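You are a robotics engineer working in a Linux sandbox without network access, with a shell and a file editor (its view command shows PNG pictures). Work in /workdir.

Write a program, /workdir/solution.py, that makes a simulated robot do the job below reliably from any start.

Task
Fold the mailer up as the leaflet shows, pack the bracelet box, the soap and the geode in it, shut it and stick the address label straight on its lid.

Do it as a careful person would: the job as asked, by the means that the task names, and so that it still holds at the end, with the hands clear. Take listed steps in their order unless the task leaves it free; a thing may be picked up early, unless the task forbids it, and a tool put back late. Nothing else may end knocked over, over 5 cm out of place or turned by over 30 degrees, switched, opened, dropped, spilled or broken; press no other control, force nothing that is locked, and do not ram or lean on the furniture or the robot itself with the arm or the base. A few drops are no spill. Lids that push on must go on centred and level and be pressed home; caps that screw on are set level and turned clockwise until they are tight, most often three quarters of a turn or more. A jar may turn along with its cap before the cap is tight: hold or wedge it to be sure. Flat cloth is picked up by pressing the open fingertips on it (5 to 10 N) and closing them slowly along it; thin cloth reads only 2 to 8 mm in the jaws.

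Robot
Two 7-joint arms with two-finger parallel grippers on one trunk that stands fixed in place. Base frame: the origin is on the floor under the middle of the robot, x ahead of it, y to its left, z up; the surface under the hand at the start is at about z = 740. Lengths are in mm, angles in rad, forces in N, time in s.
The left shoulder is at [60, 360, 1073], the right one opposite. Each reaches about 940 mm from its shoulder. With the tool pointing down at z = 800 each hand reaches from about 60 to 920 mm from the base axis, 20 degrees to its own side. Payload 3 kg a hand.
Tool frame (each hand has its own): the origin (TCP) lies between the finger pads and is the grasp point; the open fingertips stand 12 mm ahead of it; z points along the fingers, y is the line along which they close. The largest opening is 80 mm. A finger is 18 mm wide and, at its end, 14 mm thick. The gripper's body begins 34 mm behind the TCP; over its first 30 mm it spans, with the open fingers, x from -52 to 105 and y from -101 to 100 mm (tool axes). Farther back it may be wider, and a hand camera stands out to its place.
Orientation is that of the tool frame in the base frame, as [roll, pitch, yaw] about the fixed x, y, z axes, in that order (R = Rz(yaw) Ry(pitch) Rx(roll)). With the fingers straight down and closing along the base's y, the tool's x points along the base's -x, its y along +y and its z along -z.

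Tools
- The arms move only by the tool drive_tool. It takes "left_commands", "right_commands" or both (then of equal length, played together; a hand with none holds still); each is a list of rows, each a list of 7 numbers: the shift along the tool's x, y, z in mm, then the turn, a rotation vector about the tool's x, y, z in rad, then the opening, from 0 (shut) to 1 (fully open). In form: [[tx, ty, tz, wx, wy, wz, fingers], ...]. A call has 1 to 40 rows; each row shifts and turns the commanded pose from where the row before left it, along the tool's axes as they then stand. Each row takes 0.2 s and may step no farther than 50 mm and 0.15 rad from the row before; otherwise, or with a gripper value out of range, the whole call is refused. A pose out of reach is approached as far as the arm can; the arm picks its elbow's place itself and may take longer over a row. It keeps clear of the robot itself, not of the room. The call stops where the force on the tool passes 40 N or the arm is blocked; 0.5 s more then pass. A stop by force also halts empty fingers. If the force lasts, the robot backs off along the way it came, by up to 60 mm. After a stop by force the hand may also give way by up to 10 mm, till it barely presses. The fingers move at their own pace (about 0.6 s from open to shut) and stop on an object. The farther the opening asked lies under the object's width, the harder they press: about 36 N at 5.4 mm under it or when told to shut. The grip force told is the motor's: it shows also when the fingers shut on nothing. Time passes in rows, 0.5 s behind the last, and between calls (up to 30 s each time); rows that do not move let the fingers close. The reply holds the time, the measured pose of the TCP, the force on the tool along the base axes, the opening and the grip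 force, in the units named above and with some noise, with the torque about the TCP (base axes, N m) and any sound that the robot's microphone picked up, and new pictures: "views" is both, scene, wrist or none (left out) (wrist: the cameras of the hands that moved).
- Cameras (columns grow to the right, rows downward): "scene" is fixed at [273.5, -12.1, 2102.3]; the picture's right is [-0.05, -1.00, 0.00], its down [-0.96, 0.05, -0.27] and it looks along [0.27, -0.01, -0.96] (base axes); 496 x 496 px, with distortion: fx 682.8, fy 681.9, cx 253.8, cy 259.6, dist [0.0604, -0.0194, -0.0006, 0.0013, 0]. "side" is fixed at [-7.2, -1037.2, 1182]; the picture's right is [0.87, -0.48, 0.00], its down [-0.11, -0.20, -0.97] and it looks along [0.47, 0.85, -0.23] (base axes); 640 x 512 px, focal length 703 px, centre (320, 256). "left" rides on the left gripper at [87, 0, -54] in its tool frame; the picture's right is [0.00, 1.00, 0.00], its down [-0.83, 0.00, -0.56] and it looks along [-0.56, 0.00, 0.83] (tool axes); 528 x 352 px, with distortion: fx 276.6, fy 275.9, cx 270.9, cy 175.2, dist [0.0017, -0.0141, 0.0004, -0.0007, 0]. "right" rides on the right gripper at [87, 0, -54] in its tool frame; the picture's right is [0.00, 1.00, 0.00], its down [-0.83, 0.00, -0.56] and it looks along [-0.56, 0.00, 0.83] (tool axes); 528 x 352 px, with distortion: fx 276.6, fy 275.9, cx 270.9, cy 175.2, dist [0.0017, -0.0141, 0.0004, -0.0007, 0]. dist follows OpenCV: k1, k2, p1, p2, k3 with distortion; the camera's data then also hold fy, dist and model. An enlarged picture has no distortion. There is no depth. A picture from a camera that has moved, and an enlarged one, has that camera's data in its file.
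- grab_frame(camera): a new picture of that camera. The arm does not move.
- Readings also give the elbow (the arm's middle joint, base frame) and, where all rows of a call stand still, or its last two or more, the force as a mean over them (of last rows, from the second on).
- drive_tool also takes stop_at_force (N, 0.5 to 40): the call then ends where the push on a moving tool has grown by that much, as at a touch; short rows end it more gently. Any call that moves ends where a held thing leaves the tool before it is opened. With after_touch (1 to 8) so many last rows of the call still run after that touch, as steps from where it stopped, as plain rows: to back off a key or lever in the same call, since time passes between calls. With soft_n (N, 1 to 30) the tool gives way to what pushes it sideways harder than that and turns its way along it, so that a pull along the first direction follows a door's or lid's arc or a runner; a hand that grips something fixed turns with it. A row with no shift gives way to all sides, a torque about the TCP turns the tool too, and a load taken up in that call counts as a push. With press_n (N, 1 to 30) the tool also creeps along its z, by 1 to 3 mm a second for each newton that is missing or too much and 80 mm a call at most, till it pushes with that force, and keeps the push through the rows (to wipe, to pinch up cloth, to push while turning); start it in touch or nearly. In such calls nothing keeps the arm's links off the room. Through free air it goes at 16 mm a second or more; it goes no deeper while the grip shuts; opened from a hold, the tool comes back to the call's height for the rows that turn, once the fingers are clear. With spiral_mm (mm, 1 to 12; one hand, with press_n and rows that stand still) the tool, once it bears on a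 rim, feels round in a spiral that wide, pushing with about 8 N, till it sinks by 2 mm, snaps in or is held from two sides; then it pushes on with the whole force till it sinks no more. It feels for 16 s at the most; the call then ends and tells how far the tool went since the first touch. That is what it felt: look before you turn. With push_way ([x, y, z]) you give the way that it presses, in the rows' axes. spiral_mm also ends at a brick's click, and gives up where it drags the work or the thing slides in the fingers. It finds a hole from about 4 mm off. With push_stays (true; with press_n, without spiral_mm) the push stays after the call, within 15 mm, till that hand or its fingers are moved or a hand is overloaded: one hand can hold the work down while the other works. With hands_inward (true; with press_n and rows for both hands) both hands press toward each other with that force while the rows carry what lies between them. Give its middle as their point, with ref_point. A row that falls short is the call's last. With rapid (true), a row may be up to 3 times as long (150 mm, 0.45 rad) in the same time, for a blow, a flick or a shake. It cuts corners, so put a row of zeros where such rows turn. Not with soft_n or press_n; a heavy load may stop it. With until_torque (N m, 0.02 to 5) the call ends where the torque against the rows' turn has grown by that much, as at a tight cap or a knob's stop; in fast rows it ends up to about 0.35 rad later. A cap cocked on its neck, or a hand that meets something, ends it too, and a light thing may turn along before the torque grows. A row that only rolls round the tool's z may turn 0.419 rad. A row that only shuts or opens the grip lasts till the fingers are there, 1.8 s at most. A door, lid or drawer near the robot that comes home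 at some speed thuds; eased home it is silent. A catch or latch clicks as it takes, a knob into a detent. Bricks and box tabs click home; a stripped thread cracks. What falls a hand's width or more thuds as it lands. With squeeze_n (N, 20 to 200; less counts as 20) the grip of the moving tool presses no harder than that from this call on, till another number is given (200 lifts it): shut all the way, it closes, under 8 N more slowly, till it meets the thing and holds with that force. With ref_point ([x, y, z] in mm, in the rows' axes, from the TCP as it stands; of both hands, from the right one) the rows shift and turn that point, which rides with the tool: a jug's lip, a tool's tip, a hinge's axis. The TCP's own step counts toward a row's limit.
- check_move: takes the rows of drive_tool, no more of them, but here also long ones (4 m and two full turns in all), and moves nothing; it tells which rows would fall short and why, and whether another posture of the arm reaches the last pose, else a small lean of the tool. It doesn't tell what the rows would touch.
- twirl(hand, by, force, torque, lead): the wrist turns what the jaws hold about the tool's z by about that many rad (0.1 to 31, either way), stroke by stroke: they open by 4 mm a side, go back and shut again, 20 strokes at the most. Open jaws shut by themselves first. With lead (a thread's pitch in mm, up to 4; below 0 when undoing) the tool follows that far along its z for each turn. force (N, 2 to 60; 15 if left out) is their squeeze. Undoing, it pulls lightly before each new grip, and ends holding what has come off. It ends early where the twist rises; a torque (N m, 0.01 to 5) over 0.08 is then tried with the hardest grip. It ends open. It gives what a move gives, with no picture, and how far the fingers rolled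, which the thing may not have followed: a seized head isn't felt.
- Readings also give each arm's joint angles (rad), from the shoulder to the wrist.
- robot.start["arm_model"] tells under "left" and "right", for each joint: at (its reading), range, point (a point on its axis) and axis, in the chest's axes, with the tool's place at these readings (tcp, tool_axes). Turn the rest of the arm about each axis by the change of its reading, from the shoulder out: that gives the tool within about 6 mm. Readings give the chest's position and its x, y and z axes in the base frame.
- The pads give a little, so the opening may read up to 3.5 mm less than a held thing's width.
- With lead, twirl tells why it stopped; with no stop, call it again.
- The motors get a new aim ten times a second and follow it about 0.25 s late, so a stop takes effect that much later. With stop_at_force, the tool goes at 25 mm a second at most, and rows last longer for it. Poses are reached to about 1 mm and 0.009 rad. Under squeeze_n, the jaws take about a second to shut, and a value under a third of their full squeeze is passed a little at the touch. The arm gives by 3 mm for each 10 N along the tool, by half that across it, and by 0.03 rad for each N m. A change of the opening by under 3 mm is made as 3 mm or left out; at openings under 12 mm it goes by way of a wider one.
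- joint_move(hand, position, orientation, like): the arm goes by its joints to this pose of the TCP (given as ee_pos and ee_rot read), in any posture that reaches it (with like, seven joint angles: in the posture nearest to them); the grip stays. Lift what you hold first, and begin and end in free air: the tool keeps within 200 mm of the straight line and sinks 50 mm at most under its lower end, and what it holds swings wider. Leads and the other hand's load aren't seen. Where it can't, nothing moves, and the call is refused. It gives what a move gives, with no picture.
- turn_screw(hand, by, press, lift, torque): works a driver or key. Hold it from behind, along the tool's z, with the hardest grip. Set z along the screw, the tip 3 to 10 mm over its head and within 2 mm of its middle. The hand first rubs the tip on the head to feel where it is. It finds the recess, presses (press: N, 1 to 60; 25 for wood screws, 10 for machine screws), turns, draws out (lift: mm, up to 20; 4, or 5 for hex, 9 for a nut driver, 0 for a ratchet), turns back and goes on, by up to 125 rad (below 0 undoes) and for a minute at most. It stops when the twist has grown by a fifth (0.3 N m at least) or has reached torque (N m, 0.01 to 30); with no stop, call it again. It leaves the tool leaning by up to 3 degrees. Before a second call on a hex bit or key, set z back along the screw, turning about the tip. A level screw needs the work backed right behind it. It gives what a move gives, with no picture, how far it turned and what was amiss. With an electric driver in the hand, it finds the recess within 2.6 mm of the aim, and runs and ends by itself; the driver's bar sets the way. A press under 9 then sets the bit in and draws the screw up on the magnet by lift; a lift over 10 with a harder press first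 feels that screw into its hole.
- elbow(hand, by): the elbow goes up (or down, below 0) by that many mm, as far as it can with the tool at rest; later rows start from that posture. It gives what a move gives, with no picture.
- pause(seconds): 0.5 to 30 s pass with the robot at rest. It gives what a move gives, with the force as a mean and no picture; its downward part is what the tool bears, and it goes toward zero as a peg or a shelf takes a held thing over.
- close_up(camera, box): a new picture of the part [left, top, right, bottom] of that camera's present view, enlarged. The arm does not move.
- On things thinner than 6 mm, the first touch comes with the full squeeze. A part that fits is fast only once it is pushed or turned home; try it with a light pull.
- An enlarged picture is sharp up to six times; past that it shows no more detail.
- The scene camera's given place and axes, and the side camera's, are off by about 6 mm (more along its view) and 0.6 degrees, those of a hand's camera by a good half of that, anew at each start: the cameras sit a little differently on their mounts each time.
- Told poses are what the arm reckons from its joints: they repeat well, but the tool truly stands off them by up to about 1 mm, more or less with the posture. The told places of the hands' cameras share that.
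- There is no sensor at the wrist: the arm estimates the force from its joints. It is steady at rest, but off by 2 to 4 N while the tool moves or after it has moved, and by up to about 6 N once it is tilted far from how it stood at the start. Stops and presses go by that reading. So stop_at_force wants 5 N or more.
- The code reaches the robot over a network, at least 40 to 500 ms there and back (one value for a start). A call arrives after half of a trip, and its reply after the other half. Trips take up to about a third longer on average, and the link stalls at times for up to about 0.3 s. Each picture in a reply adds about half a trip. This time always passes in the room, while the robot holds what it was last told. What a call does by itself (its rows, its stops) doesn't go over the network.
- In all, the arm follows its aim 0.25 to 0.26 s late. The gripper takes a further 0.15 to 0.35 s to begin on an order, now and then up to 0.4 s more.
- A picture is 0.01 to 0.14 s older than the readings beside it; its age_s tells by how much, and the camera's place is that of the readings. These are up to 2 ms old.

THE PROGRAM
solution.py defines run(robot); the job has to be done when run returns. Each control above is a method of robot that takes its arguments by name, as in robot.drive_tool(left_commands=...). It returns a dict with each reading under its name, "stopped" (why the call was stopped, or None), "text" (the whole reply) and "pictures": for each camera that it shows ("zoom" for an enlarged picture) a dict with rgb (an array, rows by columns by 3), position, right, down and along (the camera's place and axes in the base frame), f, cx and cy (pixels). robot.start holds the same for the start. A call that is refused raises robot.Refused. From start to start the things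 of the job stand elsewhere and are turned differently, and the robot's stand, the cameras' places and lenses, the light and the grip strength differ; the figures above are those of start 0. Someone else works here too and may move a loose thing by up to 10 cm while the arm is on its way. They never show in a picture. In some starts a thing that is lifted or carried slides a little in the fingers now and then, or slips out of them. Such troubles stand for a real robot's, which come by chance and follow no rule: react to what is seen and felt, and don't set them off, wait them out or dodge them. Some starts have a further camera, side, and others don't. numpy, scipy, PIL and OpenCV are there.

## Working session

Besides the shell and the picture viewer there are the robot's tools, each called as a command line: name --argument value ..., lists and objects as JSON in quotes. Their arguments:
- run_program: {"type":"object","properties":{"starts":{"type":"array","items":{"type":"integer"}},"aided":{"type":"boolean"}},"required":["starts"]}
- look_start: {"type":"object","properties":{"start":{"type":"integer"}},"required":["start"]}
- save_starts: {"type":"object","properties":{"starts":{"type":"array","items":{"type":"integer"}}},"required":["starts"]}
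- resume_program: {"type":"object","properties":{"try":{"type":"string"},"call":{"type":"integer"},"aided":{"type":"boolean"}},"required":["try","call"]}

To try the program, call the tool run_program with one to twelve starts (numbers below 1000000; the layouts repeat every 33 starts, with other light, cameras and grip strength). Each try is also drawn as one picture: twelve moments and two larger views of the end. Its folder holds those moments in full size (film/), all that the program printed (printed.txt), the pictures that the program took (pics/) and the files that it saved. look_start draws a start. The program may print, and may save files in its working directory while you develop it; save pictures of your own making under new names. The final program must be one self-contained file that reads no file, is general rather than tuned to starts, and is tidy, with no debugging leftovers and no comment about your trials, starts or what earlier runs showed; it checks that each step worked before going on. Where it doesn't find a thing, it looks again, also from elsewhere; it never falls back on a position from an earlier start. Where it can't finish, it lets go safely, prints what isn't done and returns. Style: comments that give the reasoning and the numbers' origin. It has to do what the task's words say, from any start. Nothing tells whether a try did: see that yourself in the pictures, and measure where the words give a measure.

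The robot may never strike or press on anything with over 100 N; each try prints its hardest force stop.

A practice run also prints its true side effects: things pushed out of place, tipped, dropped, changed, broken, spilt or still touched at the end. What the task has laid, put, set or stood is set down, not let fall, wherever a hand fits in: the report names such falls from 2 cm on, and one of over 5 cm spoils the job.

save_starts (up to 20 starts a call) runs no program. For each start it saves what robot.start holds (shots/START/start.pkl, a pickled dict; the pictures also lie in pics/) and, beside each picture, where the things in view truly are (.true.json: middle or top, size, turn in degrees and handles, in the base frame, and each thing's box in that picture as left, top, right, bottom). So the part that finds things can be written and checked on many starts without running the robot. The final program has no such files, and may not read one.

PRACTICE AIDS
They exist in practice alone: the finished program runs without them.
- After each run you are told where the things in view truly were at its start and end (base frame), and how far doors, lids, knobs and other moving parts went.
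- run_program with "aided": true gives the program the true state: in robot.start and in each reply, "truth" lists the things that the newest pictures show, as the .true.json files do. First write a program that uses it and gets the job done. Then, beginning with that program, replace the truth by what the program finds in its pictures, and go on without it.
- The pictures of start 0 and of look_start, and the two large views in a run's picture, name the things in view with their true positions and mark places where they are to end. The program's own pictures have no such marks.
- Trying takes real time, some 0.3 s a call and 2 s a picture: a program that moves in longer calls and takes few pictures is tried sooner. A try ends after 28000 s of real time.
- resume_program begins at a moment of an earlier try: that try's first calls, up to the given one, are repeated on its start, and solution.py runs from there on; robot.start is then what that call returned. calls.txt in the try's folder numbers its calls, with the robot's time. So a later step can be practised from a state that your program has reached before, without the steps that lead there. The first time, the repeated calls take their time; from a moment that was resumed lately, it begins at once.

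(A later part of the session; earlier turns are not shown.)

```bash
cd /workdir && cat src/c_*.py
```

```text
# ---------------------------------------------------------------- the room

class Room:
    """What is known to stand on the table, and how far a hand is from it."""
    CELL = 5.
    GRID = plane((650, 0), 760, CELL, TABLE)
    CLUTTER_HEIGHT = 250.               # taken for whatever hides the table and is not part of the job
    FREE_DEPTH = 530.                   # the back of the bench holds brown cartons, which can't be told from it

    def __init__(self):
        self.mailer = None
        self.label = None
        self.goods = {}
        self.edge = None
        self.clutter = None

    def chart(self, views):
        """Finds the table's front edge and how far each place is from the things that are not part of the job.

        A large thing stands where no view shows bare table. Seen from aside a slim one hides the table only at its
        very foot, so beyond the goods it is enough that most views don't show it."""
        x, y = self.GRID[..., 0], self.GRID[..., 1]
        seen, wood, teal = np.zeros((3, *x.shape))
        for view in views:
            wooden = (view.red > .05) & (view.red < .25) & (view.blue > -.5) & (view.light > .25) & (view.light < 1.2)
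            wooden &= view.red + view.blue < -.05       # the floor is redder than the table
            on_hand = view.camera.name in HANDS         # the arms hide much from the scene camera
            for count, mask in ((seen, view.clear & on_hand), (wood, wooden & view.clear), (teal, view.teal)):
                count += view.sample(mask, self.GRID) > .5
        bare = (wood > 0) | largest_patch(ndimage.binary_opening(teal > 0, iterations=4))
        share = ndimage.minimum_filter1d(bare[:, (y[0] > -200) & (y[0] < 450)].mean(1), 13, origin=-6)
        self.edge = float(x[np.argmax(share > .6), 0])
        known = (x < self.edge + 25) | (y < self.label[1, 3]) & (x < self.label[0, 3] + 120)
        for centre, radius in [(good[:2, 3], 60) for good in self.goods.values()] + [(self.feeder()[0][:2, 3], 135)]:
            known |= np.hypot(x - centre[0], y - centre[1]) < radius
        large = ndimage.binary_opening(~ndimage.binary_opening(bare | known, iterations=2), iterations=2)
        slim = ndimage.binary_opening((wood < .55 * seen) & ~known & (y > max(good[1, 3] for good in self.goods.values()) + 60) & (y > 480))
        self.clutter = ndimage.distance_transform_edt(~(large | slim | (x > self.edge + self.FREE_DEPTH))) * self.CELL

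    def feeder(self):
        """The feeder's box, lengthened by the label that stands out of it."""
        overhang = LABEL[1] / 2
        return (self.label @ pose([(FEEDER[0] - overhang) / 2, 0, -FEEDER[2] / 2]),
                np.array([FEEDER[0] + overhang, FEEDER[1], FEEDER[2]]) / 2)

    def fixed_gaps(self, points):
        """Distances from the things that must stay where they are."""
        gaps = np.full(points.shape[:-1], 1e3)
        if self.label is not None:
            gaps = box_distance(*self.feeder(), points)
        if self.clutter is not None:
            cells = np.clip(np.rint((points[..., :2] - self.GRID[0, 0, :2]) / self.CELL).astype(int), 0, len(self.GRID) - 1)
            over = np.maximum(points[..., 2] - TABLE - self.CLUTTER_HEIGHT, 0)
            gaps = np.minimum(gaps, np.hypot(self.clutter[cells[..., 0], cells[..., 1]], over))
        return gaps

    def goods_gaps(self, points, but=None):
        gaps = np.full(points.shape[:-1], 1e3)
        for name, frame in self.goods.items():
            if name != but:
                half = np.array(GOODS[name]) / 2
                gaps = np.minimum(gaps, box_distance(raised(frame, half[2]), half, points))
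        return gaps

    def gaps(self, balls):
        """The least distance from anything, for each set of balls."""
        points = balls[..., :3]
        gaps = np.minimum.reduce([self.fixed_gaps(points), self.goods_gaps(points), points[..., 2] - TABLE])
        for frame, half in panel_boxes(self.mailer) if self.mailer else ():
            gaps = np.minimum(gaps, box_distance(frame, half, points))
        return (gaps - balls[..., 3]).min(-1)


def balls_at(P, opening, load=None):
    balls = hand_balls(opening) if load is None else np.vstack([hand_balls(opening), load])
    return np.c_[apply(P, balls[:, :3]), balls[:, 3]]


def gaps_between(a, b):
    apart = np.linalg.norm(a[..., :, None, :3] - b[..., None, :, :3], axis=-1)
    return (apart - a[..., :, None, 3] - b[..., None, :, 3]).min((-1, -2))


# ---------------------------------------------------------------- the arms

def turn_between(A, B):
    return Rotation.from_matrix(A[:3, :3].T @ B[:3, :3]).as_rotvec()


def blend(hand, A, B):
    """Poses from A to B, 12 mm and 2.5 degrees apart at most, rolling the way that the wrist can."""
    def parts(P):
        top = -P[:3, 2]
        lean = np.degrees(np.arccos(np.clip(top[2], -1, 1))) * np.r_[unit(bearing(top) + 90), 0]
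        camera = bearing(rotation(-lean) @ P[:3, 0])
        return np.r_[P[:3, 3], lean, wrap(camera, -40 if hand == 'left' else 40)]     # the last joint's range
    a, b = parts(A), parts(B)
    count = max(np.linalg.norm(b[:3] - a[:3]) / 12, (np.linalg.norm(b[3:6] - a[3:6]) + abs(b[6] - a[6])) / 2.5, 1)
    return [pose(p[:3], rotation(p[3:6]) @ down(p[6])) for p in np.linspace(a, b, int(np.ceil(count)) + 1)[1:]]


class Arms:
    """Drives the hands: along given paths for the work, round obstacles in between."""

    def __init__(self, robot, room):
        self.robot, self.room = robot, room
        self.readings = dict(robot.start)
        self.jaws = {hand: min(80., self.opening(hand)) for hand in HANDS}
        self.aim = {hand: self.pose(hand) for hand in HANDS}
        self.load = dict.fromkeys(HANDS)            # balls round what a hand carries
        self.elbows_out = False                     # wanted where both hands work upright, side by side
        self.wary = False                           # the last way through free air was not free

    def pose(self, hand):
        return pose(self.readings[hand + '_ee_pos'], Rotation.from_euler('xyz', self.readings[hand + '_ee_rot']).as_matrix())

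    def opening(self, hand):
        return float(self.readings[hand + '_opening'])

    def give(self, hand):
        """How far the hand is held off its aim: the arm yields by about 0.4 mm for each newton."""
        return self.pose(hand)[:3, 3] - self.aim[hand][:3, 3]

    def balls(self, hand, loaded=True):
        return balls_at(self.pose(hand), self.opening(hand), self.load[hand] if loaded else None)

    def joints(self, hand, angles):
        """A point on each joint's axis, and the axes, at these joint angles."""
        model = self.robot.start['arm_model'][hand]
        M, points, axes = pose(self.readings['chest position'], np.transpose(self.readings['chest axes'])), [], []
        for point, axis, at, angle in zip(model['point'], model['axis'], model['at'], angles):
            points.append(apply(M, point))
            axes.append(M[:3, :3] @ axis)
            R = rotation(np.degrees(angle - at) * np.array(axis))
            M = M @ pose(point - R @ point, R)
        return np.array(points), np.array(axes)

    def forearm(self, hand):
        """Balls along the forearm, from the wrist's middle (fifth joint) to the elbow (fourth), with the room that the robot keeps."""
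        points = self.joints(hand, self.readings[hand + '_joint angles'])[0]
        return np.c_[np.linspace(points[4], points[3], 6), np.full(6, 80.)]

    def spread_elbow(self, hand):
        """Swings an elbow outward, the tool at rest, if it has crept inward.

        Each forearm bulges by 130 mm on its inner side. With the elbows out the bulges face the chest and not each other."""
        outward = unit(bearing(self.pose(hand)[:2, 3] - SHOULDER[hand]) + 90 * OUTWARD[hand])
        low, high = np.transpose(self.robot.start['arm_model'][hand]['range'])
        at = {'position': self.readings[hand + '_ee_pos'], 'orientation': self.readings[hand + '_ee_rot']}

        def out(angles):
            return (self.joints(hand, angles)[0][3, :2] - SHOULDER[hand]) @ outward
        postures = [np.array(self.readings[hand + '_joint angles'])]
        if out(postures[0]) > 50:
            return
        while out(postures[-1]) < 100 and len(postures) < 60:
            points, axes = self.joints(hand, postures[-1])
            idle = .05 * np.linalg.svd(np.c_[axes, np.cross(points, axes) / 500].T)[2][-1]        # leaves the tool in place
            angles = max(postures[-1] + idle, postures[-1] - idle, key=out)
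            if out(angles) <= out(postures[-1]) or min((angles - low).min(), (high - angles).min()) < .1:
                break
            postures.append(angles)
        for angles in postures[:0:-10][::-1]:       # in short moves, so that the tool strays by a few mm only
            try:
                self.note(self.robot.joint_move(hand=hand, like=angles.tolist(), **at))
            except self.robot.Refused:
                break

    def note(self, reply):
        self.readings.update(reply)
        return reply

    def pause(self, seconds):
        self.note(self.robot.pause(seconds=seconds))

    def rows(self, tracks, indices):
        """The robot's commands that lead from the present aim through these entries (pose, opening) of the tracks."""
        commands = {}
        for hand, track in tracks.items():
            A, commands[hand + '_commands'] = self.aim[hand], []
            for P, opening in (track[min(index, len(track) - 1)] for index in indices):
                row = *A[:3, :3].T @ (P[:3, 3] - A[:3, 3]), *turn_between(A, P), opening / 80
                commands[hand + '_commands'].append([float(c) for c in row])
                A = P
        return commands

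    def play(self, tracks, **options):
        """Drives along the tracks, one entry a row. Returns whether a held thing left the fingers."""
        length = max(map(len, tracks.values()))
        for first in range(0, length, 40):
            indices = range(first, min(first + 40, length))
            reply = self.note(self.robot.drive_tool(**self.rows(tracks, indices), **options))
            for hand, track in tracks.items():
                self.aim[hand], self.jaws[hand] = track[min(indices[-1], len(track) - 1)]
            short = 'out of reach' in reply['text'] and max(np.linalg.norm(self.give(hand)) for hand in tracks) > 12
            if reply['stopped'] or short:
                if 'held thing' in (reply['stopped'] or ''):
                    self.aim.update({hand: self.pose(hand) for hand in tracks})
                    return True
                self.aim = {hand: self.pose(hand) for hand in HANDS}        # a stop slackens both arms
                raise Knock(reply['stopped']) if reply['stopped'] else Trouble('a hand did not reach its place')
        return False

    def can_play(self, tracks):
        length = max(map(len, tracks.values()))
        indices = np.linspace(length - 1, 0, min(length, 12), endpoint=False).astype(int)[::-1]
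        return 'fall short' not in self.robot.check_move(**self.rows(tracks, indices))['text']

    def move(self, paths, step=10., jaws=None, **options):
        """Straight through the given poses, `step` mm a row, the hands keeping pace with each other."""
        paths = {hand: path if isinstance(path, list) else [path] for hand, path in paths.items()}
        jaws = {**self.jaws, **(jaws or {})}
        tracks = {hand: [] for hand in paths}
        at = dict(self.aim)
        for index in range(max(map(len, paths.values()))):
            to = {hand: path[min(index, len(path) - 1)] for hand, path in paths.items()}
            count = int(np.ceil(max(max(np.linalg.norm(to[hand][:3, 3] - at[hand][:3, 3]) / step,
                                        np.linalg.norm(turn_between(at[hand], to[hand])) / .1, 1) for hand in paths)))
            for hand in paths:
                A, shift, turn = at[hand], to[hand][:3, 3] - at[hand][:3, 3], np.degrees(turn_between(at[hand], to[hand]))
                tracks[hand] += [(pose(A[:3, 3] + t * shift, A[:3, :3] @ rotation(t * turn)), jaws[hand])
                                 for t in np.arange(1, count + 1) / count]
            at = to
        if self.play(tracks, **options):
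            # Card that slides out from between the fingers ends a call as a dropped thing does.
            if any(self.load[hand] is not None for hand in paths):
                raise Trouble('the thing slipped out of the fingers')
            self.move(at, step, jaws, **options)

    def grip(self, hand, opening, **options):
        self.move({hand: self.aim[hand]}, jaws={hand: opening}, **options)

    def land(self, places, depth):
        """Comes down on the places, slowly at the end since the arm stops late, and aims `depth` below them.

        An arm that aims straight down also pushes away from its shoulder, with a third of the force. That is all
        the friction there is between card and table, so the aim is drawn toward the shoulder to cancel it."""
        self.move({hand: raised(P, 4.5) for hand, P in places.items()}, 8)
        aims = {**self.aim, **{hand: moved(P, depth * np.r_[.3 * unit(bearing(SHOULDER[hand] - P[:2, 3])), -1])
                               for hand, P in places.items()}}
        try:
            self.move({hand: aims[hand] for hand in places}, 1.2 if depth < 3 else 1.5)
        except Knock:       # the table is so hard that even this touch can trip the force stop
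            self.move(aims, 1.2)

    def feel(self, places):
        """Touches down on the places and returns by how much each lies higher than thought."""
        self.land(places, 2.5)
        for _ in range(2):
            short = {hand: raised(self.aim[hand], -1.5) for hand in places if self.give(hand)[2] < 1.2}
            if short:
                self.move(short, 1.5)
        return {hand: self.pose(hand)[2, 3] - P[2, 3] for hand, P in places.items()}

    def routes(self, hand, goal, opening, other=None):
        """Tracks to the goal that keep clear of the room and of the balls `other`: the roomy ones first, shortest first."""
        start, before = self.aim[hand], self.jaws[hand]

        def gaps(track):
            balls = np.array([balls_at(P, jaws, self.load[hand]) for P, jaws in track])
            return np.minimum(self.room.gaps(balls), 1e3 if other is None else gaps_between(balls, other))

        def leg(A, B, jaws):
            track = [(P, jaws) for P in blend(hand, A, B)] if A is not B else []
            return track, gaps(track) if track else []

        def doors(P):
            """Ways out of a tight place: none, back along the fingers, up, and out to the hand's own side."""
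            shifts = [-70 * P[:3, 2]] + [[0, OUTWARD[hand] * y, z] for y, z in ((0, 40), (0, 100), (0, 180), (0, 270), (120, 20), (140, 140))]
            return [P] + [moved(P, shift) for shift in shifts if P[2, 3] + shift[2] < TABLE + 400]

        if other is not None and gaps_between(balls_at(goal, opening), other) < 2:
            return
        ends = gaps([(start, before), (goal, opening)])
        ways = [(A, B, out, into) for ins in [[(B, leg(B, goal, opening)) for B in doors(goal)]]
                for A, out in ((A, leg(start, A, before)) for A in doors(start)) for B, into in ins]
        tight = []
        for A, B, out, into in sorted(ways, key=lambda way: 12 * len(way[2][0] + way[3][0]) + np.linalg.norm((way[0] - way[1])[:3, 3])):
            legs = out, leg(A, B, opening), into
            track, found = [row for part in legs for row in part[0]], np.concatenate([part[1] for part in legs])
            # 25 mm are kept where possible; near its ends the way may be as tight as they are.
            need = np.repeat([min(25, ends[0] - 3), 25, min(25, ends[1] - 3)], [len(part[0]) for part in legs])
            index = np.arange(len(track))
            slack = (found - np.minimum.reduce([need, ends[0] - 3 + 3 * index, ends[1] - 3 + 3 * index[::-1]])).min()
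            # A stop takes 0.25 s to act: 12 mm a row keeps a blow small; three times that only far from everything.
            near = ndimage.minimum_filter1d(found, 5) < 55
            track = [row for k, row in enumerate(track) if near[k] or k % 3 == 2 or k >= len(track) - 2]
            if slack >= 0:
                yield track
            elif found.min() >= min(2, ends.min() - 3):
                tight.append((slack, track))
        yield from (track for _, track in sorted(tight, key=lambda way: -way[0]))

    def travel(self, goals, jaws=None):
        """Takes the hands through free air to their goals, together if they can, else one after the other."""
        jaws = {**self.jaws, **(jaws or {})}
        if len(goals) == 2:
            tracks = {hand: next(self.routes(hand, goals[hand], jaws[hand]), None) for hand in HANDS}
            if all(tracks.values()):
                length = max(map(len, tracks.values()))
                apart = gaps_between(*(np.array([balls_at(*tracks[hand][min(index, len(tracks[hand]) - 1)], self.load[hand])
                                                 for index in range(length)]) for hand in HANDS))
                if apart[-1] > 2 and apart.min() > min(45, apart[0] - 3, apart[-1] - 3) and self.can_play(tracks):
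                    return self.arrive(tracks)

        def other(hand):
            return np.vstack([self.balls(opposite(hand)), self.forearm(opposite(hand))])
        for hand in sorted(goals, key=lambda hand: -gaps_between(balls_at(goals[hand], jaws[hand]), other(hand))):
            routes = islice(self.routes(hand, goals[hand], jaws[hand], other(hand)), 10)
            track = next((track for track in routes if self.can_play({hand: track})), None)
            if track is None:
                raise Trouble(f'no clear way for the {hand} hand')
            self.arrive({hand: track})

    def arrive(self, tracks):
        """Plays the tracks, then counts on from where the hands truly are, so that the arm's standing error drops out."""
        try:
            slipped = self.play(tracks, **({'stop_at_force': 15} if self.wary else {}))
        except Knock:
            self.wary = True
            raise
        self.wary = False
        if slipped:
            raise Trouble('the thing slipped out of the fingers')
        for hand in tracks if self.elbows_out else ():
            self.spread_elbow(hand)
        for attempt in range(3):
            self.aim.update({hand: self.pose(hand) for hand in tracks})
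            off = {hand: max(np.linalg.norm(self.aim[hand][:3, 3] - track[-1][0][:3, 3]),
                             200 * np.linalg.norm(turn_between(self.aim[hand], track[-1][0]))) for hand, track in tracks.items()}
            if max(off.values()) < 5:
                return
            if max(off.values()) > 60 or attempt == 2:
                raise Trouble(f'the {max(off, key=off.get)} hand did not reach its place')
            self.move({hand: track[-1][0] for hand, track in tracks.items()}, 8)

    def withdraw(self):
        """Lets go of any card and draws both hands back along their fingers."""
        self.pause(.5)
        for hand in HANDS:
            self.aim[hand] = self.pose(hand)
            if self.room.gaps(self.balls(hand)) < 30:
                if self.load[hand] is None and 1 < self.opening(hand) < 40:
                    self.grip(hand, self.opening(hand) + 40)
                self.move({hand: raised(self.aim[hand] @ pose([0, 0, -45]), 10)}, 5)
                self.aim[hand] = self.pose(hand)


def opposite(hand):
    return HANDS[hand == 'left']


def reach_left(hand, P):
    """How much farther the arm could stretch at this pose.

    Its wrist gets 720 mm from the shoulder and lies 207 mm behind the tool's origin, 88 mm off the tool's axis."""
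    arm = P[:3, 3] - 207 * P[:3, 2] - [*SHOULDER[hand], 1073]
    return 720 - np.hypot(arm @ P[:3, 2], np.linalg.norm(np.cross(arm, P[:3, 2])) - 88)


def camera_pose(hand, target, side, elevation, distance):
    """The tool pose whose camera looks at the target from the bearing `side`, or as nearly so as the arm allows."""
    eye = np.asarray(target) + distance * np.r_[cos(elevation) * unit(side), sin(elevation)]
    eye[0] = max(eye[0], 300)                       # in front of the chest
    arm = eye[:2] - SHOULDER[hand]
    eye[:2] -= arm * max(0, 1 - 650 / np.linalg.norm(arm))
    side, elevation = bearing(eye - target), bearing([np.linalg.norm((eye - target)[:2]), eye[2] - target[2]])
    R = down(side, side, 56 - elevation)            # the camera looks 34 degrees off the fingers' line
    return pose(eye - R @ [87, 0, -54], R)
```

```bash
cd /workdir && cat src/d_*.py src/f_*.py
```

```text
# ---------------------------------------------------------------- hand poses in the mailer's frame

LID_CREASE = np.array([54., 59.])       # (v, z) of the lid's crease once the back wall stands
LID_TOP, WALL_TOP = 60.5, 61.
EARS = {1: 'back ear', -1: 'front ear'}
EAR_CORNER = (114.3, 107.7)             # on the flat blank; the highest point of an ear whose wall leans out
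PALM = 46.5                             # from the fingertips
LID_LENGTH, TUCK_LENGTH, WALL_LENGTH = 104., 51.3, 57.5
SQUEEZE_JAWS = {'left': 0., 'right': 80.}
LABEL_PLACE = np.array([12., 2.])       # the leaflet shows the label a little right of the lid's middle


def holding(v, toward, lean):
    """Open fingertips on the flat card at v, the hand leant out of the way toward +v or -v."""
    return tip([0, v, CARD], down(90 * toward, 90 * toward, lean), x=8)


def underneath(v, z, toward, lean):
    """The upper edge of open fingertips at (v, z), reaching in under a panel from +v or -v."""
    return tip([0, v, z], down(90 * toward, 90 * toward, lean), x=-8)


def at_edge(crease, way, length, angle, push):
    """The flat outer side of an open finger against the cut edge of a panel that stands at `angle`, aimed `push` into it."""
    radius = length - push
    point = [25, crease + way * (radius * cos(angle) + .9 * sin(angle)), CARD / 2 + radius * sin(angle) - .9 * cos(angle)]
    return finger_edge(point, down(180), [0, -way], 80)


def under_front(angle, lean, overlap, length=WALL_LENGTH):
    """Fingers under the front wall, `overlap` past its edge."""
    edge = np.array([-54 - length * cos(angle) - 1.5 * sin(angle), 1.5 + length * sin(angle) - 1.5 * cos(angle)])
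    slope = max(angle, 90 - lean)
    return underneath(*(edge + overlap * np.array([cos(slope), -sin(slope)])), -1, lean)


def under_back(angle, radius, most=50):
    """Fingers at an angle and radius about the back wall's crease, leant as far as the camera clears the table."""
    height = radius * sin(angle)
    return underneath(54 + radius * cos(angle), height, 1, min(most, ramp(height, 11, 24, 45, 43, 58, 50)))


def at_ear(s, t, angle, gap=0.):
    """Closed fingers behind an ear (s: side, t: 1 back, -1 front).

    Behind a back ear they dodge the lid's wing. A front ear is pushed low down, or its wall would fold instead."""
    if t > 0:
        camera, lean_to, lean, z, offset = (np.interp(angle, (0, 45, 90, 135), values) for values in (
            (-45, -60, -75, -90), (-25, -30, -50, -70), (40, 38, 25, 25), (34, 34, 30, 22), (21, 16, 16, 15)))
    else:
        camera, lean_to, lean, z, offset = -90, 0, 12, 18, ramp(angle, 0, 14, 45, 17, 135, 15)
    if s < 0:
        camera, lean_to = 180 - camera, 180 - lean_to
    point = np.array([90, 54 + .14 * z]) + 38 * unit(-angle) + (offset + gap) * unit(90 - angle)
    return tip([s * point[0], t * point[1], z], down(camera, lean_to, lean))


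def on_side(s, u, v, z):
    """Fingertips that press down on side s, the hand turned and leant to leave room for the other one."""
    return tip([s * u, v, z], down(90 - 90 * s, 90 - 90 * s, 8))


def beside_flap(s, u, z, lean=0., opening=80., v=0.):
    """The inward finger's outer edge at (u, z) on side s, the hand leant outward."""
    return finger_edge([s * u, v, z], down(-90, 90 - 90 * s, lean), [-s, 0], opening)


def past_flap_tip(outer, top, inner, overlap, lean):
    """(u, z) of a finger that lies against a side flap with these folds, `overlap` past its tip."""
    total = outer + top + inner
    return (np.array([93, 1.5]) + 58 * unit(outer) + 7 * unit(outer + top) + 55.2 * unit(total)
            + 1.5 * unit(total - 90) - overlap * unit(max(total, 90 - lean)))


def at_wing(s, angle, gap=0.):
    """Closed fingers, coming from the side, with their corner 37 mm out on a wing of the upright lid."""
    radius = ramp(angle, 0, 36, 30, 30, 60, 26, 90, 27, 120, 36, 150, 41)
    offset = ramp(angle, 0, 15.5, 30, 14, 60, 9, 90, 3, 120, 9, 150, 14) + gap
    point = np.array([81.3, 56]) + radius * unit(-angle) + offset * unit(90 - angle)
    return tip([s * point[0], point[1], 122], down(90 - 90 * s, 90 - 90 * s, 70))


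def astride_nose(rise, tuck, opening=None, lean=None):
    """One fingertip on the lid, which stands `rise` over shut, and one on the tuck flap. Also gives the opening."""
    def way(angle):
        return unit(180 - angle)
    on_lid = LID_CREASE + 75 * way(rise) + 1.5 * way(rise + 90)
    on_tuck = LID_CREASE + LID_LENGTH * way(rise) + 22 * way(rise - tuck) + 1.5 * way(rise - tuck + 90)
    opening = np.linalg.norm(on_lid - on_tuck) if opening is None else opening
    lean = bearing(on_lid - on_tuck) if lean is None else lean
    return tip([0, *(on_lid - opening / 2 * unit(lean))], down(180, -90, lean)), opening


def at_label(skew, back, z):
    """In the label's frame: the right hand at its near right corner, turned `skew` from its length toward the robot.

    19 mm before the feeder the lower finger clears the peel bar; leant 52 degrees the hand clears the table."""
    return tip([*([-19, -30] + back * unit(-90 - skew)), z], down(180 - skew, -90 - skew, 52))


def laying_label(skew, height, back=0.):
    """The right hand with the label's corner `height` over the lid and its far end at its place."""
    free = np.array([76, -42]) @ unit(-skew)        # how far the label stands out of the fingers
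    corner = LABEL_PLACE + [32, -19] + (np.sqrt(free ** 2 - height ** 2) - free + back) * unit(-skew)
    return tip([*corner, LID_TOP + height], down(-90 - skew, -skew, 59))


# ---------------------------------------------------------------- where to work

def stance(poses, outline):
    return np.vstack([balls_at(P, opening) for P, opening in poses] + [np.c_[outline, np.zeros(len(outline))]])


# The farthest that hands and card stand out while the front and back walls are folded (lid to the left) ...
WALL_STANCE = stance([(at_edge(-54, -1, WALL_LENGTH, 0, -8), 80), (under_front(17, 26, 8, 72), 80),
                      (under_front(70, 35, 10, 75), 80), (at_edge(215.5, 1, TUCK_LENGTH, 0, -8), 80),
                      (underneath(285, 12, 1, 24), 80)], BLANK_POINTS)
# ... while the ears and side walls are (lid away from the robot), with the circle that the flaps sweep in the turn to there ...
SIDE_STANCE = stance([(P, opening) for s in SIDE for P, opening in (
    (moved(at_ear(s, 1, 0, 16), [25 * s, 0, 0]), 0), (at_ear(s, 1, 45), 0), (beside_flap(s, 224, 0), 80),
    (beside_flap(s, 225, 52, 15, v=-14), 80))],
    [[*(222 * unit(a)), 0] for a in (*range(-10, 110, 6), *range(170, 290, 6))])
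# ... and while the box is packed, shut and labelled.
LID_STANCE = stance([(moved(at_wing(s, angle, 15), [u * s, 0, 0]), 0) for s in SIDE for angle in (0, 80) for u in (0, 45)]
                    + [(laying_label(0, 18, back), 13) for back in (0, 50)],
                    [[135 * s, v, 0] for s in SIDE for v in (-75, 110)])


def stance_gap(room, balls, frame):
    return (room.fixed_gaps(apply(frame, balls[:, :3])) - balls[:, 3]).min()


def work_place(room, balls, yaw, liked_y, ys):
    """The place on the table, within both arms' reach, that leaves the stance the most room."""
    nearest = max(470., room.edge + 75)
    liked_x = np.clip(room.edge + 130, 520, 570)

    def worth(place):
        gap = stance_gap(room, balls, flat(*place, yaw))
        return min(gap, 20) + .25 * min(gap, 45) - .05 * abs(place[0] - liked_x) - .04 * abs(place[1] - liked_y)
    x, y = max(((x, y) for x in np.arange(nearest, max(nearest, 610) + 1, 10) for y in ys), key=worth)
    return {'x': x, 'y': float(y), 'yaw': float(yaw)}


def squeezes(sector):
    """Pairs of points on opposite edges (right hand's, left hand's) for a blank turned near `sector`."""
    if sector % 180:
        pairs = [((u, v), (-u, v)) for u, v in ((139.2, 78), (213.2, 0), (130.4, 175), (139.2, -78))]
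    else:
        pairs = [((s * a, -111.5), (s * b, v)) for a, b, v in ((28, 28, 266.8), (50, 106, 202)) for s in SIDE]
    return [pair if sector in (-90, 0) else pair[::-1] for pair in pairs]


def squeezing(pair, push):
    """Both hands' poses with a finger's flat side on the table against each of a pair of edges.

    The right hand reaches over the card with open jaws and uses its outer finger: that keeps its body off the feeder.
    Both lean a little, since a fingertip that comes down flat jars the arm."""
    across = bearing(np.subtract(pair[1], pair[0]))
    return {'right': tip([*(pair[0] + push * unit(across)), .7], down(across + 90, across + 180, 3), y=-40),
            'left': tip([*(pair[1] - push * unit(across)), 0], down(across + 90, across + 180, 2), y=-14)}


def squeeze_stance(pair):
    return stance([(P, SQUEEZE_JAWS[hand]) for hand, P in squeezing(pair, -9).items()], BLANK_POINTS[::2])


def between(a, b, count):
    """Frames of a blank that slides and turns about its centre of area from state a to state b."""
    centre = np.array([0, 60., 0])
    start, end = (apply(frame_of(state), centre) for state in (a, b))
    turn = wrap(b['yaw'] - a['yaw'])
    return [flat(*(start + t * (end - start))[:2], a['yaw'] + t * turn) @ pose(-centre) for t in np.linspace(0, 1, count)]


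def slide_cost(room, frames, pair, mind_goods):
    balls = squeeze_stance(pair)
    points = np.array([apply(frame, balls[:, :3]) for frame in frames])
    gaps = np.minimum(room.fixed_gaps(points), room.goods_gaps(points)) if mind_goods else room.fixed_gaps(points)
    margins = [(gaps - balls[:, 3]).min(1), np.array([apply(frame, [0, 60, 0])[0] for frame in frames]) - room.edge - 35]
    for (hand, P), point in zip(squeezing(pair, -9).items(), pair):
        finger = np.array([apply(frame, [*point, 0])[0] for frame in frames])
        middle = np.array([(frame @ P)[:2, 3] for frame in frames])
        # Fingers stay on the table, in front of the trunk and within the 814 mm that an upright hand reaches.
        margins += [finger - room.edge + 5, middle[:, 0] - 310, 800 - np.linalg.norm(middle - SHOULDER[hand], axis=1)]
    margins = np.array(margins)
    return (np.maximum(30 - margins, 0) ** 2 + 30 * np.maximum(6 - margins, 0) ** 2).sum(0).mean()


def plan_slides(room, start, goal, mind_goods=True):
    """Slides (pair of edges, end state) that take the flat blank to the goal, a quarter turn at most each."""
    yaw = wrap(start['yaw'])
    sign = int(np.sign(yaw))
    sectors = [sign * turn for turn in range(90 * int(np.ceil(max(abs(yaw) - 58, 0) / 90)), -1, -90)]

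    def leg(a, b, sector, count):
        frames = between(a, b, count)
        cost, pair = min((slide_cost(room, frames, pair, mind_goods) + 10 * rank, pair)
                         for rank, pair in enumerate(squeezes(sector)))
        return cost + .002 * ((a['x'] - b['x']) ** 2 + (a['y'] - b['y']) ** 2), pair

    ways = [(0., start, [])]
    for sector in sectors:
        stops = [goal]
        if sector:
            stops = [{'x': x, 'y': y, 'yaw': sector - sign * turn} for turn in (35, 45, 55)
                     for x in room.edge + np.arange(60, 320, 30) for y in np.arange(-160., 240, 30)]
            stops = sorted(stops, key=lambda stop: leg(stop, stop, sector, 1)[0] + leg(stop, stop, sector - sign * 90, 1)[0] + .001 * sum(
                (stop[k] - end[k]) ** 2 for k in 'xy' for end in (start, goal)))[:14]
        reached = []
        for stop in stops:
            options = [(cost, slides, leg(at, stop, sector, 9)) for cost, at, slides in ways]
            cost, slides, (more, pair) = min(options, key=lambda option: option[0] + option[2][0])
            reached.append((cost + more, stop, slides + [(pair, stop)]))
        ways = reached
    return ways[0][2]


def work_places(room):
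    """Where the walls, the sides and the lid are folded. The feeder and the room's other things decide."""
    return {'walls': work_place(room, WALL_STANCE, 0, -70, range(-130, 150, 10)),
            'sides': work_place(room, SIDE_STANCE, -90, 30, range(-30, 210, 10)),
            'lid': work_place(room, LID_STANCE, -90, 30, range(-30, 210, 10))}


def ground_in_use(room, slides, places):
    """Distance of each place of the room's grid from where card or a low part of a hand will pass."""
    used = np.zeros(room.GRID.shape[:2], np.uint8)

    def mark(frame, balls):
        cells = (apply(frame, balls[:, :3])[:, 1::-1] - room.GRID[0, 0, 1::-1]) / room.CELL
        cv2.fillConvexPoly(used, cv2.convexHull(np.int32(cells[balls[:, 3] == 0])), 1)
        for cell, ball in zip(cells, balls):
            if ball[2] - ball[3] < 32:
                cv2.circle(used, tuple(int(c) for c in cell), int(ball[3] / room.CELL + 1), 1, -1)
    at = room.mailer
    mark(frame_of(at), stance([], BLANK_POINTS))
    for pair, stop in slides:
        for frame in between(at, stop, 9):
            mark(frame, squeeze_stance(pair))
        at = stop
    for place, balls in zip(places.values(), (WALL_STANCE, SIDE_STANCE, LID_STANCE)):
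        mark(frame_of(place), balls)
    return ndimage.distance_transform_edt(used == 0) * room.CELL


def parking_place(room, name, near, in_use):
    """Bare table out of the work's way, well within the left arm's reach and clear of the other goods."""
    points = room.GRID
    reach = np.linalg.norm(points[..., :2] - SHOULDER['left'], axis=-1)
    radius = np.hypot(*GOODS[name][:2]) / 2
    margin = np.minimum.reduce([
        in_use - radius, room.fixed_gaps(points) - 100, room.goods_gaps(points, name) - radius - 15,
        points[..., 0] - room.edge - radius + 10, 780 - reach, points[..., 0] - 330])
    worth = np.minimum(margin, 30) - .01 * np.linalg.norm(points[..., :2] - near, axis=-1)
    return points[np.unravel_index(np.argmax(worth), worth.shape)][:2]


def run(robot):
    job = Job(robot)
    steps = job.steps()
    for index, step in enumerate(steps):
        if not job.attempt(*step):
            job.arms.withdraw()
            print('Not done:', ', '.join(what for what, *_ in steps[index:]))
            return
    print('Done: the mailer is folded, packed, shut and labelled.')
```

```bash
cd /workdir && sed -n 1,420p src/e_*.py
```

```text
# ---------------------------------------------------------------- the job

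# Where each good is set down (u, v), how high the fingertips then are, and whether it is held across its length.
# The knuckles must stay 3 mm off the side walls, the hand's body over them, and the fingers over the bracelet box.
PACKING = {'bracelet box': (-24., 3., 20.5, False), 'soap': (22., 28., 25., True), 'geode': (25., -18., 25., True)}
PACKING_LEAN = 12.                      # toward the robot, so that the hand stays off the open lid
SIDE_VIEW = (105, 46, 420)
REAR_VIEW = (76, 44, 420)               # only from behind does a front ear show against the table
LOW_VIEW = (90, 32, 330)                # shows a lid that stands ajar
TOUCH = 8.                              # N, twice the error of the force reading in motion
GOODS_GRIP = 20.                        # N, the least there is: the bracelet box is a light carton


class Job:
    """The steps of the leaflet.

    A crease springs back to about 0.6 of the angle it was held at for five seconds, so whatever is to stand
    square is folded to 140 degrees or more. The box weighs little and follows any finger that slides on it,
    so one hand holds it while the other folds, or the two push against each other."""

    def __init__(self, robot):
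        self.robot = robot
        self.room = Room()
        self.arms = Arms(robot, self.room)
        self.cameras = {name: Camera(name) for name in ('scene', *HANDS)}
        self.overview = self.places = self.in_use = self.before = self.skew = None
        self.carried = None             # the good in the left hand, its pose in the tool frame and where its mark was seen there
        self.loose = set()              # the creases whose angles are followed in the pictures

    # ------------------------------------------------------------ looking

    def frame(self):
        return frame_of(self.room.mailer)

    def angle(self, name):
        return self.room.mailer.get(name, 0.)

    def is_at(self, place, distance, turn):
        x, y, yaw = (self.room.mailer[key] - value for key, value in self.places[place].items())
        return np.hypot(x, y) < distance and abs(wrap(yaw)) < turn

    def expect(self, changes):
        """Notes what a move should have done. The next look weighs that against the state before it."""
        self.before = self.before or self.room.mailer
        self.room.mailer = {**self.room.mailer, **changes}
        self.loose |= set(changes) & set(PANELS)

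    def view(self, camera, around=None):
        """A new picture; for the scene camera, of the 700 mm around a place if one is given."""
        if around is None:
            picture = self.robot.grab_frame(camera=camera)['pictures'][camera]
        else:
            pixel, depth = self.overview.project(around)
            size = np.array(self.overview.shape[::-1]) - 1
            half = min(350 * self.overview.focal[0] / depth, size.min() / 2)
            pixel = np.clip(pixel, half, size - half)
            picture = self.robot.close_up(camera=camera, box=[int(c) for c in (*pixel - half, *pixel + half)])['pictures']['zoom']
        return View(picture, self.cameras[camera], np.vstack([self.arms.balls(hand, False) for hand in HANDS]))

    def stand_by(self, **places):
        """Takes hands to where their cameras see the mailer: bearing on the hand's own side, elevation, distance."""
        target = middle_of(self.room.mailer) * [1, 1, 0] + [0, 0, TABLE + 45]
        self.arms.travel({hand: camera_pose(hand, target, OUTWARD[hand] * turn, *rest) for hand, (turn, *rest) in places.items()},
                         {hand: 80. for hand in places if self.arms.load[hand] is None})

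    def look(self, hands=HANDS, held=False, also=None):
        """Measures the mailer anew. Where the other hand holds it, only its folds can have changed."""
        spread = {name: 3. if name.endswith('top') else 12. for name in sorted(self.loose)}     # a wall's top is too narrow to see
        spread.update({} if held else {'x': 12., 'y': 12., 'yaw': 5.})
        more = []
        if also:
            self.stand_by(**dict.fromkeys(hands, also))
            more = [self.view(hand) for hand in hands]
        for place in (SIDE_VIEW, (125, 52, 420), (85, 56, 420)):
            self.stand_by(**dict.fromkeys(hands, place))
            views = [self.view('scene', middle_of(self.room.mailer))] + [self.view(hand) for hand in hands] + more
            guesses = [self.room.mailer] + [self.before] * bool(self.before)
            if not self.loose:
                guesses += filter(None, [find_blank(views)])
            state = follow(views, guesses, spread)
            if state:
                self.room.mailer, self.before = state, None
                return views
        raise Trouble('the mailer is not seen as it should be')

    def scan(self):
        """Pictures of the whole table, each set from elsewhere than the last."""
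        for x, y, turn in ((430, 330, 180), (420, 180, 200), (520, 470, 150), (600, 260, 180)):
            self.arms.travel({hand: tip([x, OUTWARD[hand] * y, TABLE + 320], down(OUTWARD[hand] * turn)) for hand in HANDS},
                             dict.fromkeys(HANDS, 80.))
            yield [self.view(camera) for camera in self.cameras]

    def note_good(self, name, views):
        place = spot_good(views, name)
        if place is not None:
            seen = [frame for frame in (measure_good(view, name, place) for view in views[::-1]) if frame is not None]
            self.room.goods[name] = seen[0] if seen else flat(*place, 0)
        return place is not None

    def survey(self, attempt):
        """Finds everything, and corrects the cameras' places on the flat blank, seen from several sides."""
        room, cameras = self.room, list(self.cameras.values())
        spread = {'x': 20., 'y': 20., 'yaw': 5.}
        for views in self.scan():
            self.overview = views[0]
            blank = find_blank(views)
            if blank:
                break
        else:
            raise Trouble('the mailer is not found')
        room.mailer = fit_edges(views, blank, spread, cameras)[0]
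        far, aside, near, behind = (90, 38, 470), (70, 45, 430), (140, 58, 230), (180, 66, 420)
        for left, right in ((behind, far), (near, aside), (far, behind), (aside, near), (SIDE_VIEW, SIDE_VIEW)):
            self.stand_by(left=left, right=right)
            views += [self.view(hand) for hand in HANDS]
        views.append(self.view('scene'))
        room.mailer = fit_edges(views, room.mailer, spread, cameras)[0]
        if min(agreement([view], room.mailer) for view in views[3:]) < .85:
            raise Trouble('the mailer moved while it was being measured')
        scans = self.scan()
        while True:
            labels = [label for label in map(find_label, views) if label is not None]
            if all([self.note_good(name, views) for name in GOODS]) and labels:
                break
            more = next(scans, None)
            if more is None:
                raise Trouble('not all of the goods and the label are found')
            views += more
        room.label = labels[0]
        room.chart(views)
        self.places = work_places(room)
        return True

    # ------------------------------------------------------------ the goods

    def grasp_of(self, name, good, packing):
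        """The pose and opening with the most room around the fingers."""
        lengthwise = packing and PACKING[name][3]
        arm = good[:2, 3] - SHOULDER['left']
        lean = ramp(np.linalg.norm(arm), 770, 0, 815, 8, 900, 28)       # leaning back gains reach
        options = []
        for camera in bearing(good[:, int(lengthwise)]) + np.array([90, 270]):
            R = down(camera, camera, PACKING_LEAN) if packing and not self.in_box(good) else down(camera, bearing(-arm), lean)
            P = tip([*good[:2, 3], TABLE + (17.5 if self.in_box(good) else 9)], R)
            for spare in (22, 12):
                opening = min(80., GOODS[name][lengthwise] + spare)
                balls = balls_at(P, opening)
                gap = (np.minimum(self.room.goods_gaps(balls[:, :3], name), self.room.fixed_gaps(balls[:, :3])) - balls[:, 3]).min()
                options.append((min(gap, 6) + spare / 10 - max(abs(wrap(camera - 170)) - 80, 0), P, opening))
        return max(options, key=lambda option: option[0])[1:]

    def in_box(self, good):
        u, v = (np.linalg.inv(self.frame()) @ good)[:2, 3]
        return self.angle('front') > 45 and abs(u) < 85 and abs(v) < 53

    def seek_good(self, name):
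        for views in self.scan():
            if self.note_good(name, views):
                return
        raise Trouble(f'the {name} is not found')

    def take(self, name, packing):
        """Picks a good up with the left hand, looking at it again from just above, as it may have been moved."""
        room, arms = self.room, self.arms
        if name not in room.goods:
            self.seek_good(name)
        for height in (120, 120, 150, 100, 170):
            thought = room.goods[name]
            grasp, opening = self.grasp_of(name, thought, packing)
            arms.travel({'left': raised(grasp, height + 60 * self.in_box(thought))}, {'left': 80.})
            good = measure_good(self.view('left'), name, thought[:2, 3])
            if good is None:
                self.seek_good(name)
                continue
            room.goods[name] = good
            if np.linalg.norm(good[:2, 3] - thought[:2, 3]) < 15 and abs(wrap(bearing(good[:, 0]) - bearing(thought[:, 0]), -90, 180)) < 35:
                break
        else:
            raise Trouble(f'the {name} is not seen well enough to be taken')
        grasp, opening = self.grasp_of(name, good, packing)
        del room.goods[name]
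        arms.travel({'left': raised(grasp, 70 if self.in_box(good) else 35)}, {'left': opening})
        arms.move({'left': grasp}, 5, stop_at_force=TOUCH)
        arms.grip('left', 0., squeeze_n=GOODS_GRIP)
        if not GOODS[name][0] - 8 < arms.opening('left') < GOODS[name][1] + 8:
            arms.grip('left', opening)
            raise Trouble(f'the {name} is not in the jaws')
        held = np.linalg.inv(grasp) @ good
        self.carried = name, held, self.mark_in_hand(name, held)
        arms.load['left'] = np.c_[apply(held, [[0, s * (GOODS[name][1] / 2 - 22), 14] for s in SIDE]), [28, 28]]
        arms.move({'left': raised(grasp, 75 if self.in_box(good) else 50)})

    def mark_in_hand(self, name, held):
        """Where the middle of a held good's coloured mark lies along the tool's x, the only way the jaws leave it free."""
        P, view = self.arms.pose('left'), self.view('left')
        points = apply(P @ held, plane((0, 0), 60, 1., GOODS[name][2]))
        mark = largest_patch(ndimage.binary_closing(view.sample(mark_of(view, name), points) > .5, iterations=3))
        return (points[mark].mean(0) - P[:3, 3]) @ P[:3, 0] if mark.sum() > 120 else np.nan

    def slid_by(self):
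        """How far the carried good has slid in the fingers, as a level shift."""
        name, held, mark = self.carried
        if self.arms.opening('left') < GOODS[name][0] - 8:
            raise Trouble(f'the {name} slipped out of the fingers')
        slid = np.nan_to_num(self.mark_in_hand(name, held) - mark)
        return np.r_[unit(bearing(self.arms.pose('left')[:, 0])), 0] * slid * (abs(slid) > 2.5)     # less may be a change of light

    def put(self, path):
        """Brings the carried good down along the path, or till it touches, and opens the jaws just enough."""
        arms, above = self.arms, self.arms.aim['left'][2, 3]
        try:
            arms.move({'left': path}, 5, stop_at_force=TOUCH)
        except Knock:
            if arms.pose('left')[2, 3] > path[-1][2, 3] + 10:
                raise
        arms.load['left'] = self.carried = None
        arms.grip('left', arms.opening('left') + 8)
        arms.move({'left': raised(arms.aim['left'], above - arms.aim['left'][2, 3])})

    def park(self):
        """Sets the carried good down out of the way, turned so that the hand can take it again with its camera toward the robot."""
        (name, held, _), arms = self.carried, self.arms
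        spot = parking_place(self.room, name, arms.pose('left')[:2, 3], self.in_use)
        yaws = (0, 180) if PACKING[name][3] else (90, -90)
        place = min((flat(*spot, yaw) for yaw in yaws), key=lambda frame: (frame @ np.linalg.inv(held))[:2, 0] @ unit(-45))
        arms.travel({'left': raised(place @ np.linalg.inv(held), 40)})
        self.room.goods[name] = moved(place, self.slid_by())
        self.put([raised(place @ np.linalg.inv(held), 1)])

    def clear_ground(self, attempt):
        """Moves the goods that lie on the blank, in the way of the folding or at the end of the arm's reach."""
        room = self.room
        self.in_use = ground_in_use(room, plan_slides(room, room.mailer, self.places['walls'], False), self.places)
        for name in sorted(GOODS, key=lambda name: -room.goods[name][1, 3] if name in room.goods else -1e4):
            if name not in room.goods:
                self.seek_good(name)
            place = room.goods[name][:2, 3]
            cell = tuple(np.rint((place - room.GRID[0, 0, :2]) / room.CELL).astype(int))
            if self.in_use[cell] < np.hypot(*GOODS[name][:2]) / 2 + 12 or np.linalg.norm(place - SHOULDER['left']) > 765:
                self.take(name, False)
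                self.park()
        self.look()
        return True

    def lies_well(self, name, good):
        """Whether a good is in the box and clear of where the lid's wings and tuck flap come down."""
        short, long, _ = GOODS[name]
        outline = [[short / 2 * cos(a), long / 2 * sin(a), 0] for a in range(0, 360, 15)] if name == 'geode' else [
            [s * short / 2, t * long / 2, 0] for s in SIDE for t in SIDE]
        u, v, _ = apply(np.linalg.inv(self.frame()) @ good, outline).T
        return np.abs(u).max() < 81 and v.min() > -50 and v.max() < 60

    def pack(self, name):
        """The bracelet box goes on the left, the soap behind on the right and the geode in front of it."""
        room, arms = self.room, self.arms
        u, v, z, lengthwise = PACKING[name]
        self.stand_by(right=SIDE_VIEW)
        if name not in room.goods:
            self.seek_good(name)
        if self.lies_well(name, room.goods[name]):
            del room.goods[name]
            return True
        self.take(name, True)
        self.look(['right'])
        M = self.frame()
        # Each comes down 4 mm nearer the front than it is to lie, clear of the wall or good behind it.
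        path = [M @ tip([u, v - back, z], down(-90, -90, PACKING_LEAN)) for back in (4 * lengthwise, 0)]
        arms.travel({'left': raised(path[0], 70)})
        slid = self.slid_by()
        if np.linalg.norm(slid) > 12:
            raise Trouble(f'the {name} has slid too far in the fingers')
        arms.move({'left': raised(moved(path[0], -slid), 70)})
        self.put([moved(P, -slid) for P in path])
        if name == 'bracelet box':
            # With a finger on its left it could not be set near the wall, so it is pushed there.
            beside, there = (M @ tip([middle + GOODS[name][0] / 2 + 14, v, 17.5], down(-90)) for middle in (u + 7, -45))
            arms.travel({'left': raised(beside, 60)}, {'left': 0.})
            arms.move({'left': beside}, 5, stop_at_force=TOUCH)
            arms.move({'left': there}, 4)
            arms.move({'left': [moved(there, 5 * M[:3, 0]), raised(there, 60)]})
        arms.travel({'left': M @ tip([u, v + 25, 200], down(-90))}, {'left': 80.})
        good = measure_good(self.view('left'), name, apply(M, [u, v, 0])[:2], TABLE + CARD)
        if good is None:
            raise Trouble(f'the {name} is not seen in the box')
        if not self.lies_well(name, good):
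            room.goods[name] = good
        return name not in room.goods

    # ------------------------------------------------------------ the flat blank

    def slide_blank(self, attempt):
        """Slides the blank between the two hands until its lid lies to the left.

        Only so can the arms reach under the front wall and the lid, each from its own side."""
        room, arms = self.room, self.arms
        for _ in range(5):
            if self.is_at('walls', 10, 4):
                return True
            pair, stop = plan_slides(room, room.mailer, self.places['walls'])[0]
            M = self.frame()
            apart = {hand: M @ P for hand, P in squeezing(pair, -9).items()}
            arms.travel({hand: raised(P, 28) for hand, P in apart.items()}, SQUEEZE_JAWS)
            higher = arms.feel({hand: apart[hand] for hand, point in zip(apart, pair) if apply(M, [*point, 0])[0] > room.edge + 15})
            if max(higher.values(), default=0) > 2.2:
                raise Trouble('a finger came down on the card')

            def squeeze(frames, push, z=1.1):
                return {hand: [raised(frame @ P, z + higher.get(hand, .5)) for frame in frames]
                        for hand, P in squeezing(pair, push).items()}
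            arms.move(squeeze([M], -9))
            arms.move(squeeze([M], 2.5), 3)                 # about 4 N from each side
            frames = between(room.mailer, stop, int(abs(wrap(stop['yaw'] - room.mailer['yaw'])) / 3) + 2)
            self.expect(stop)
            arms.move(squeeze(frames, 2.5), 12)
            arms.move(squeeze(frames[-1:], -7), 4)
            arms.move(squeeze(frames[-1:], -7, 28))
            self.look()
        return False

    # ------------------------------------------------------------ front and back wall

    def hold(self, hand, place, depth, opening=80., pull=0.):
        """Presses the mailer on the table with about 2.3 N for each mm of depth, and pulls along v with 2 N for each mm.

        The table's friction bears only 9 N, so the pull takes up half of the push that is to come."""
        self.arms.travel({hand: raised(place, 28)}, {hand: opening})
        self.arms.land({hand: place}, depth)
        if pull:
            self.arms.move({hand: moved(self.arms.aim[hand], pull * self.frame()[:3, 1])}, 1.5)

    def ease(self, hand, dz):
        """Aims a hand that presses at where it stands, `dz` higher."""
        self.arms.move({hand: raised(moved(self.arms.aim[hand], self.arms.give(hand)), dz)}, 4)

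    def let_go(self, hand):
        self.ease(hand, 1)
        self.arms.move({hand: raised(self.arms.aim[hand], 26)})

    def lift_edge(self, hand, crease, way, length, attempt):
        """No finger gets under flat card. So one presses on the cut edge and carries it up by friction,
        along the panel's own arc, to 46 degrees. The panel then stays some 20 degrees up."""
        arms, M = self.arms, self.frame()

        def at(angle, push):
            return M @ at_edge(crease, way, length, angle, push)
        arms.travel({hand: raised(at(0, -7), 28)}, {hand: 80.})
        M = raised(M, arms.feel({hand: raised(at(0, -7), -.6)})[hand] - .2)
        arms.move({hand: at(0, -7)})
        outward = way * M[:3, 1]
        for push in (3.5, 5, 6.5):
            arms.move({hand: at(0, push)}, 1.5)
            if arms.give(hand) @ outward > 1.5:
                break
        M = moved(M, outward * (arms.give(hand) @ outward - push))      # the edge is where the finger stopped
        push = min(4.2 + .5 * attempt, 5.2)                            # 9 N or more
        arms.move({hand: [at(angle, push) for angle in (0, 3, 7, 12, 18, 24, 30, 36, 41, 46 + 2 * attempt)]})
        arms.pause(2)
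        arms.move({hand: [at(38, push), at(30, push), at(28, -10), raised(at(28, -14), 20)]})

    def fold_front(self, attempt):
        arms, M = self.arms, self.frame()
        self.hold('left', M @ holding(10, 1, 23), 11, pull=-2)
        if self.angle('front') < 14:
            self.lift_edge('right', -54, -1, WALL_LENGTH, attempt)
            self.expect({'front': 20.})
            self.look(['right'], held=True)
        if self.angle('front') >= 14:
            first = max(16.5, self.angle('front') - 10)
            arms.travel({'right': raised(M @ under_front(first, 26, 8, 74), 15)}, {'right': 80.})
            arms.move({'right': [M @ under_front(first, 26, 8, length) for length in (72, 58.5)]}, 5)
            self.expect({'front': 81.})
            arms.move({'right': [M @ under_front(angle, ramp(angle, 20, 26, 60, 35, 130, 40), ramp(angle, 20, 8, 140, 12))
                                 for angle in np.linspace(first + 6, 140, 17)]})
            arms.pause(5)
            arms.move({'right': [M @ under_front(angle, 35, 10) for angle in (130, 115, 100, 85, 70)] + [M @ under_front(62, 35, 0, 80)]})
        self.let_go('left')
        self.look()
        return self.angle('front') > 72

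    def curl_tuck(self, attempt):
        """Raises the far end of the lid so that fingers get under it on their way to the back wall."""
        self.hold('right', self.frame() @ holding(155, -1, 22), 12, pull=2)
        self.lift_edge('left', 215.5, 1, TUCK_LENGTH, attempt)
        self.expect({'tuck': 23.})
        self.let_go('right')
        self.look()
        return self.angle('tuck') > 16

    def fold_back(self, attempt):
        """Lifts the lid until the back wall's crease has taken a set, then pushes on the back wall itself.

        A finger that slides across a crease catches in it, so it lets go and starts again in between."""
        arms, M = self.arms, self.frame()

        def push(*points):
            arms.move({'left': [M @ under_back(*point) for point in points]}, 12)
        self.hold('right', M @ holding(-28, -1, 18), 12, pull=2)
        if self.angle('back') < 33:
            if self.angle('back') < 12:
                arms.travel({'left': M @ underneath(287, 32, 1, 24)}, {'left': 80.})
                arms.move({'left': [M @ underneath(v, z, 1, 24) for v, z in ((276, 20), (273, 10), (260, 10))]}, 6)
            else:
                arms.travel({'left': M @ under_back(self.angle('back') - 6, 250)}, {'left': 80.})
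            angles = [angle for angle in (5, 8, 12, 18, 24, *range(32, 89, 7)) if angle > self.angle('back') - 8]
            self.expect({'back': 42., 'lid': 0., 'tuck': 22.})
            push(*((angle, ramp(angle, 5, 205, 12, 198, 30, 189, 60, 182)) for angle in angles))
            arms.pause(4)
            push(*((angle, 182) for angle in (78, 66, 54, 42, 32)), (26, 240))
            self.look(['left'], held=True)
        if self.angle('back') >= 33:
            first = min(self.angle('back') - 9, 45)
            arms.travel({'left': M @ under_back(first, 235)}, {'left': 80.})
            self.expect({'back': 74., 'lid': -22., 'tuck': 22.})
            push(*((angle, 125) for angle in np.linspace(first, 82, 8)), (84, 100, 45), (84, 72, 45), (92, 62, 45),
                 (100, 54, 45), (108, 52, 45), (116, 51, 45), (124, 50, 45), (131, 49, 42), (136, 48, 40))
            arms.pause(5)
            push(*((angle, 48, 42) for angle in (128, 115, 100, 85, 70)), (50, 70, 42), (30, 125), (22, 230))
        self.let_go('right')
        self.look()
        return self.angle('back') > 62 and self.angle('front') > 70
```

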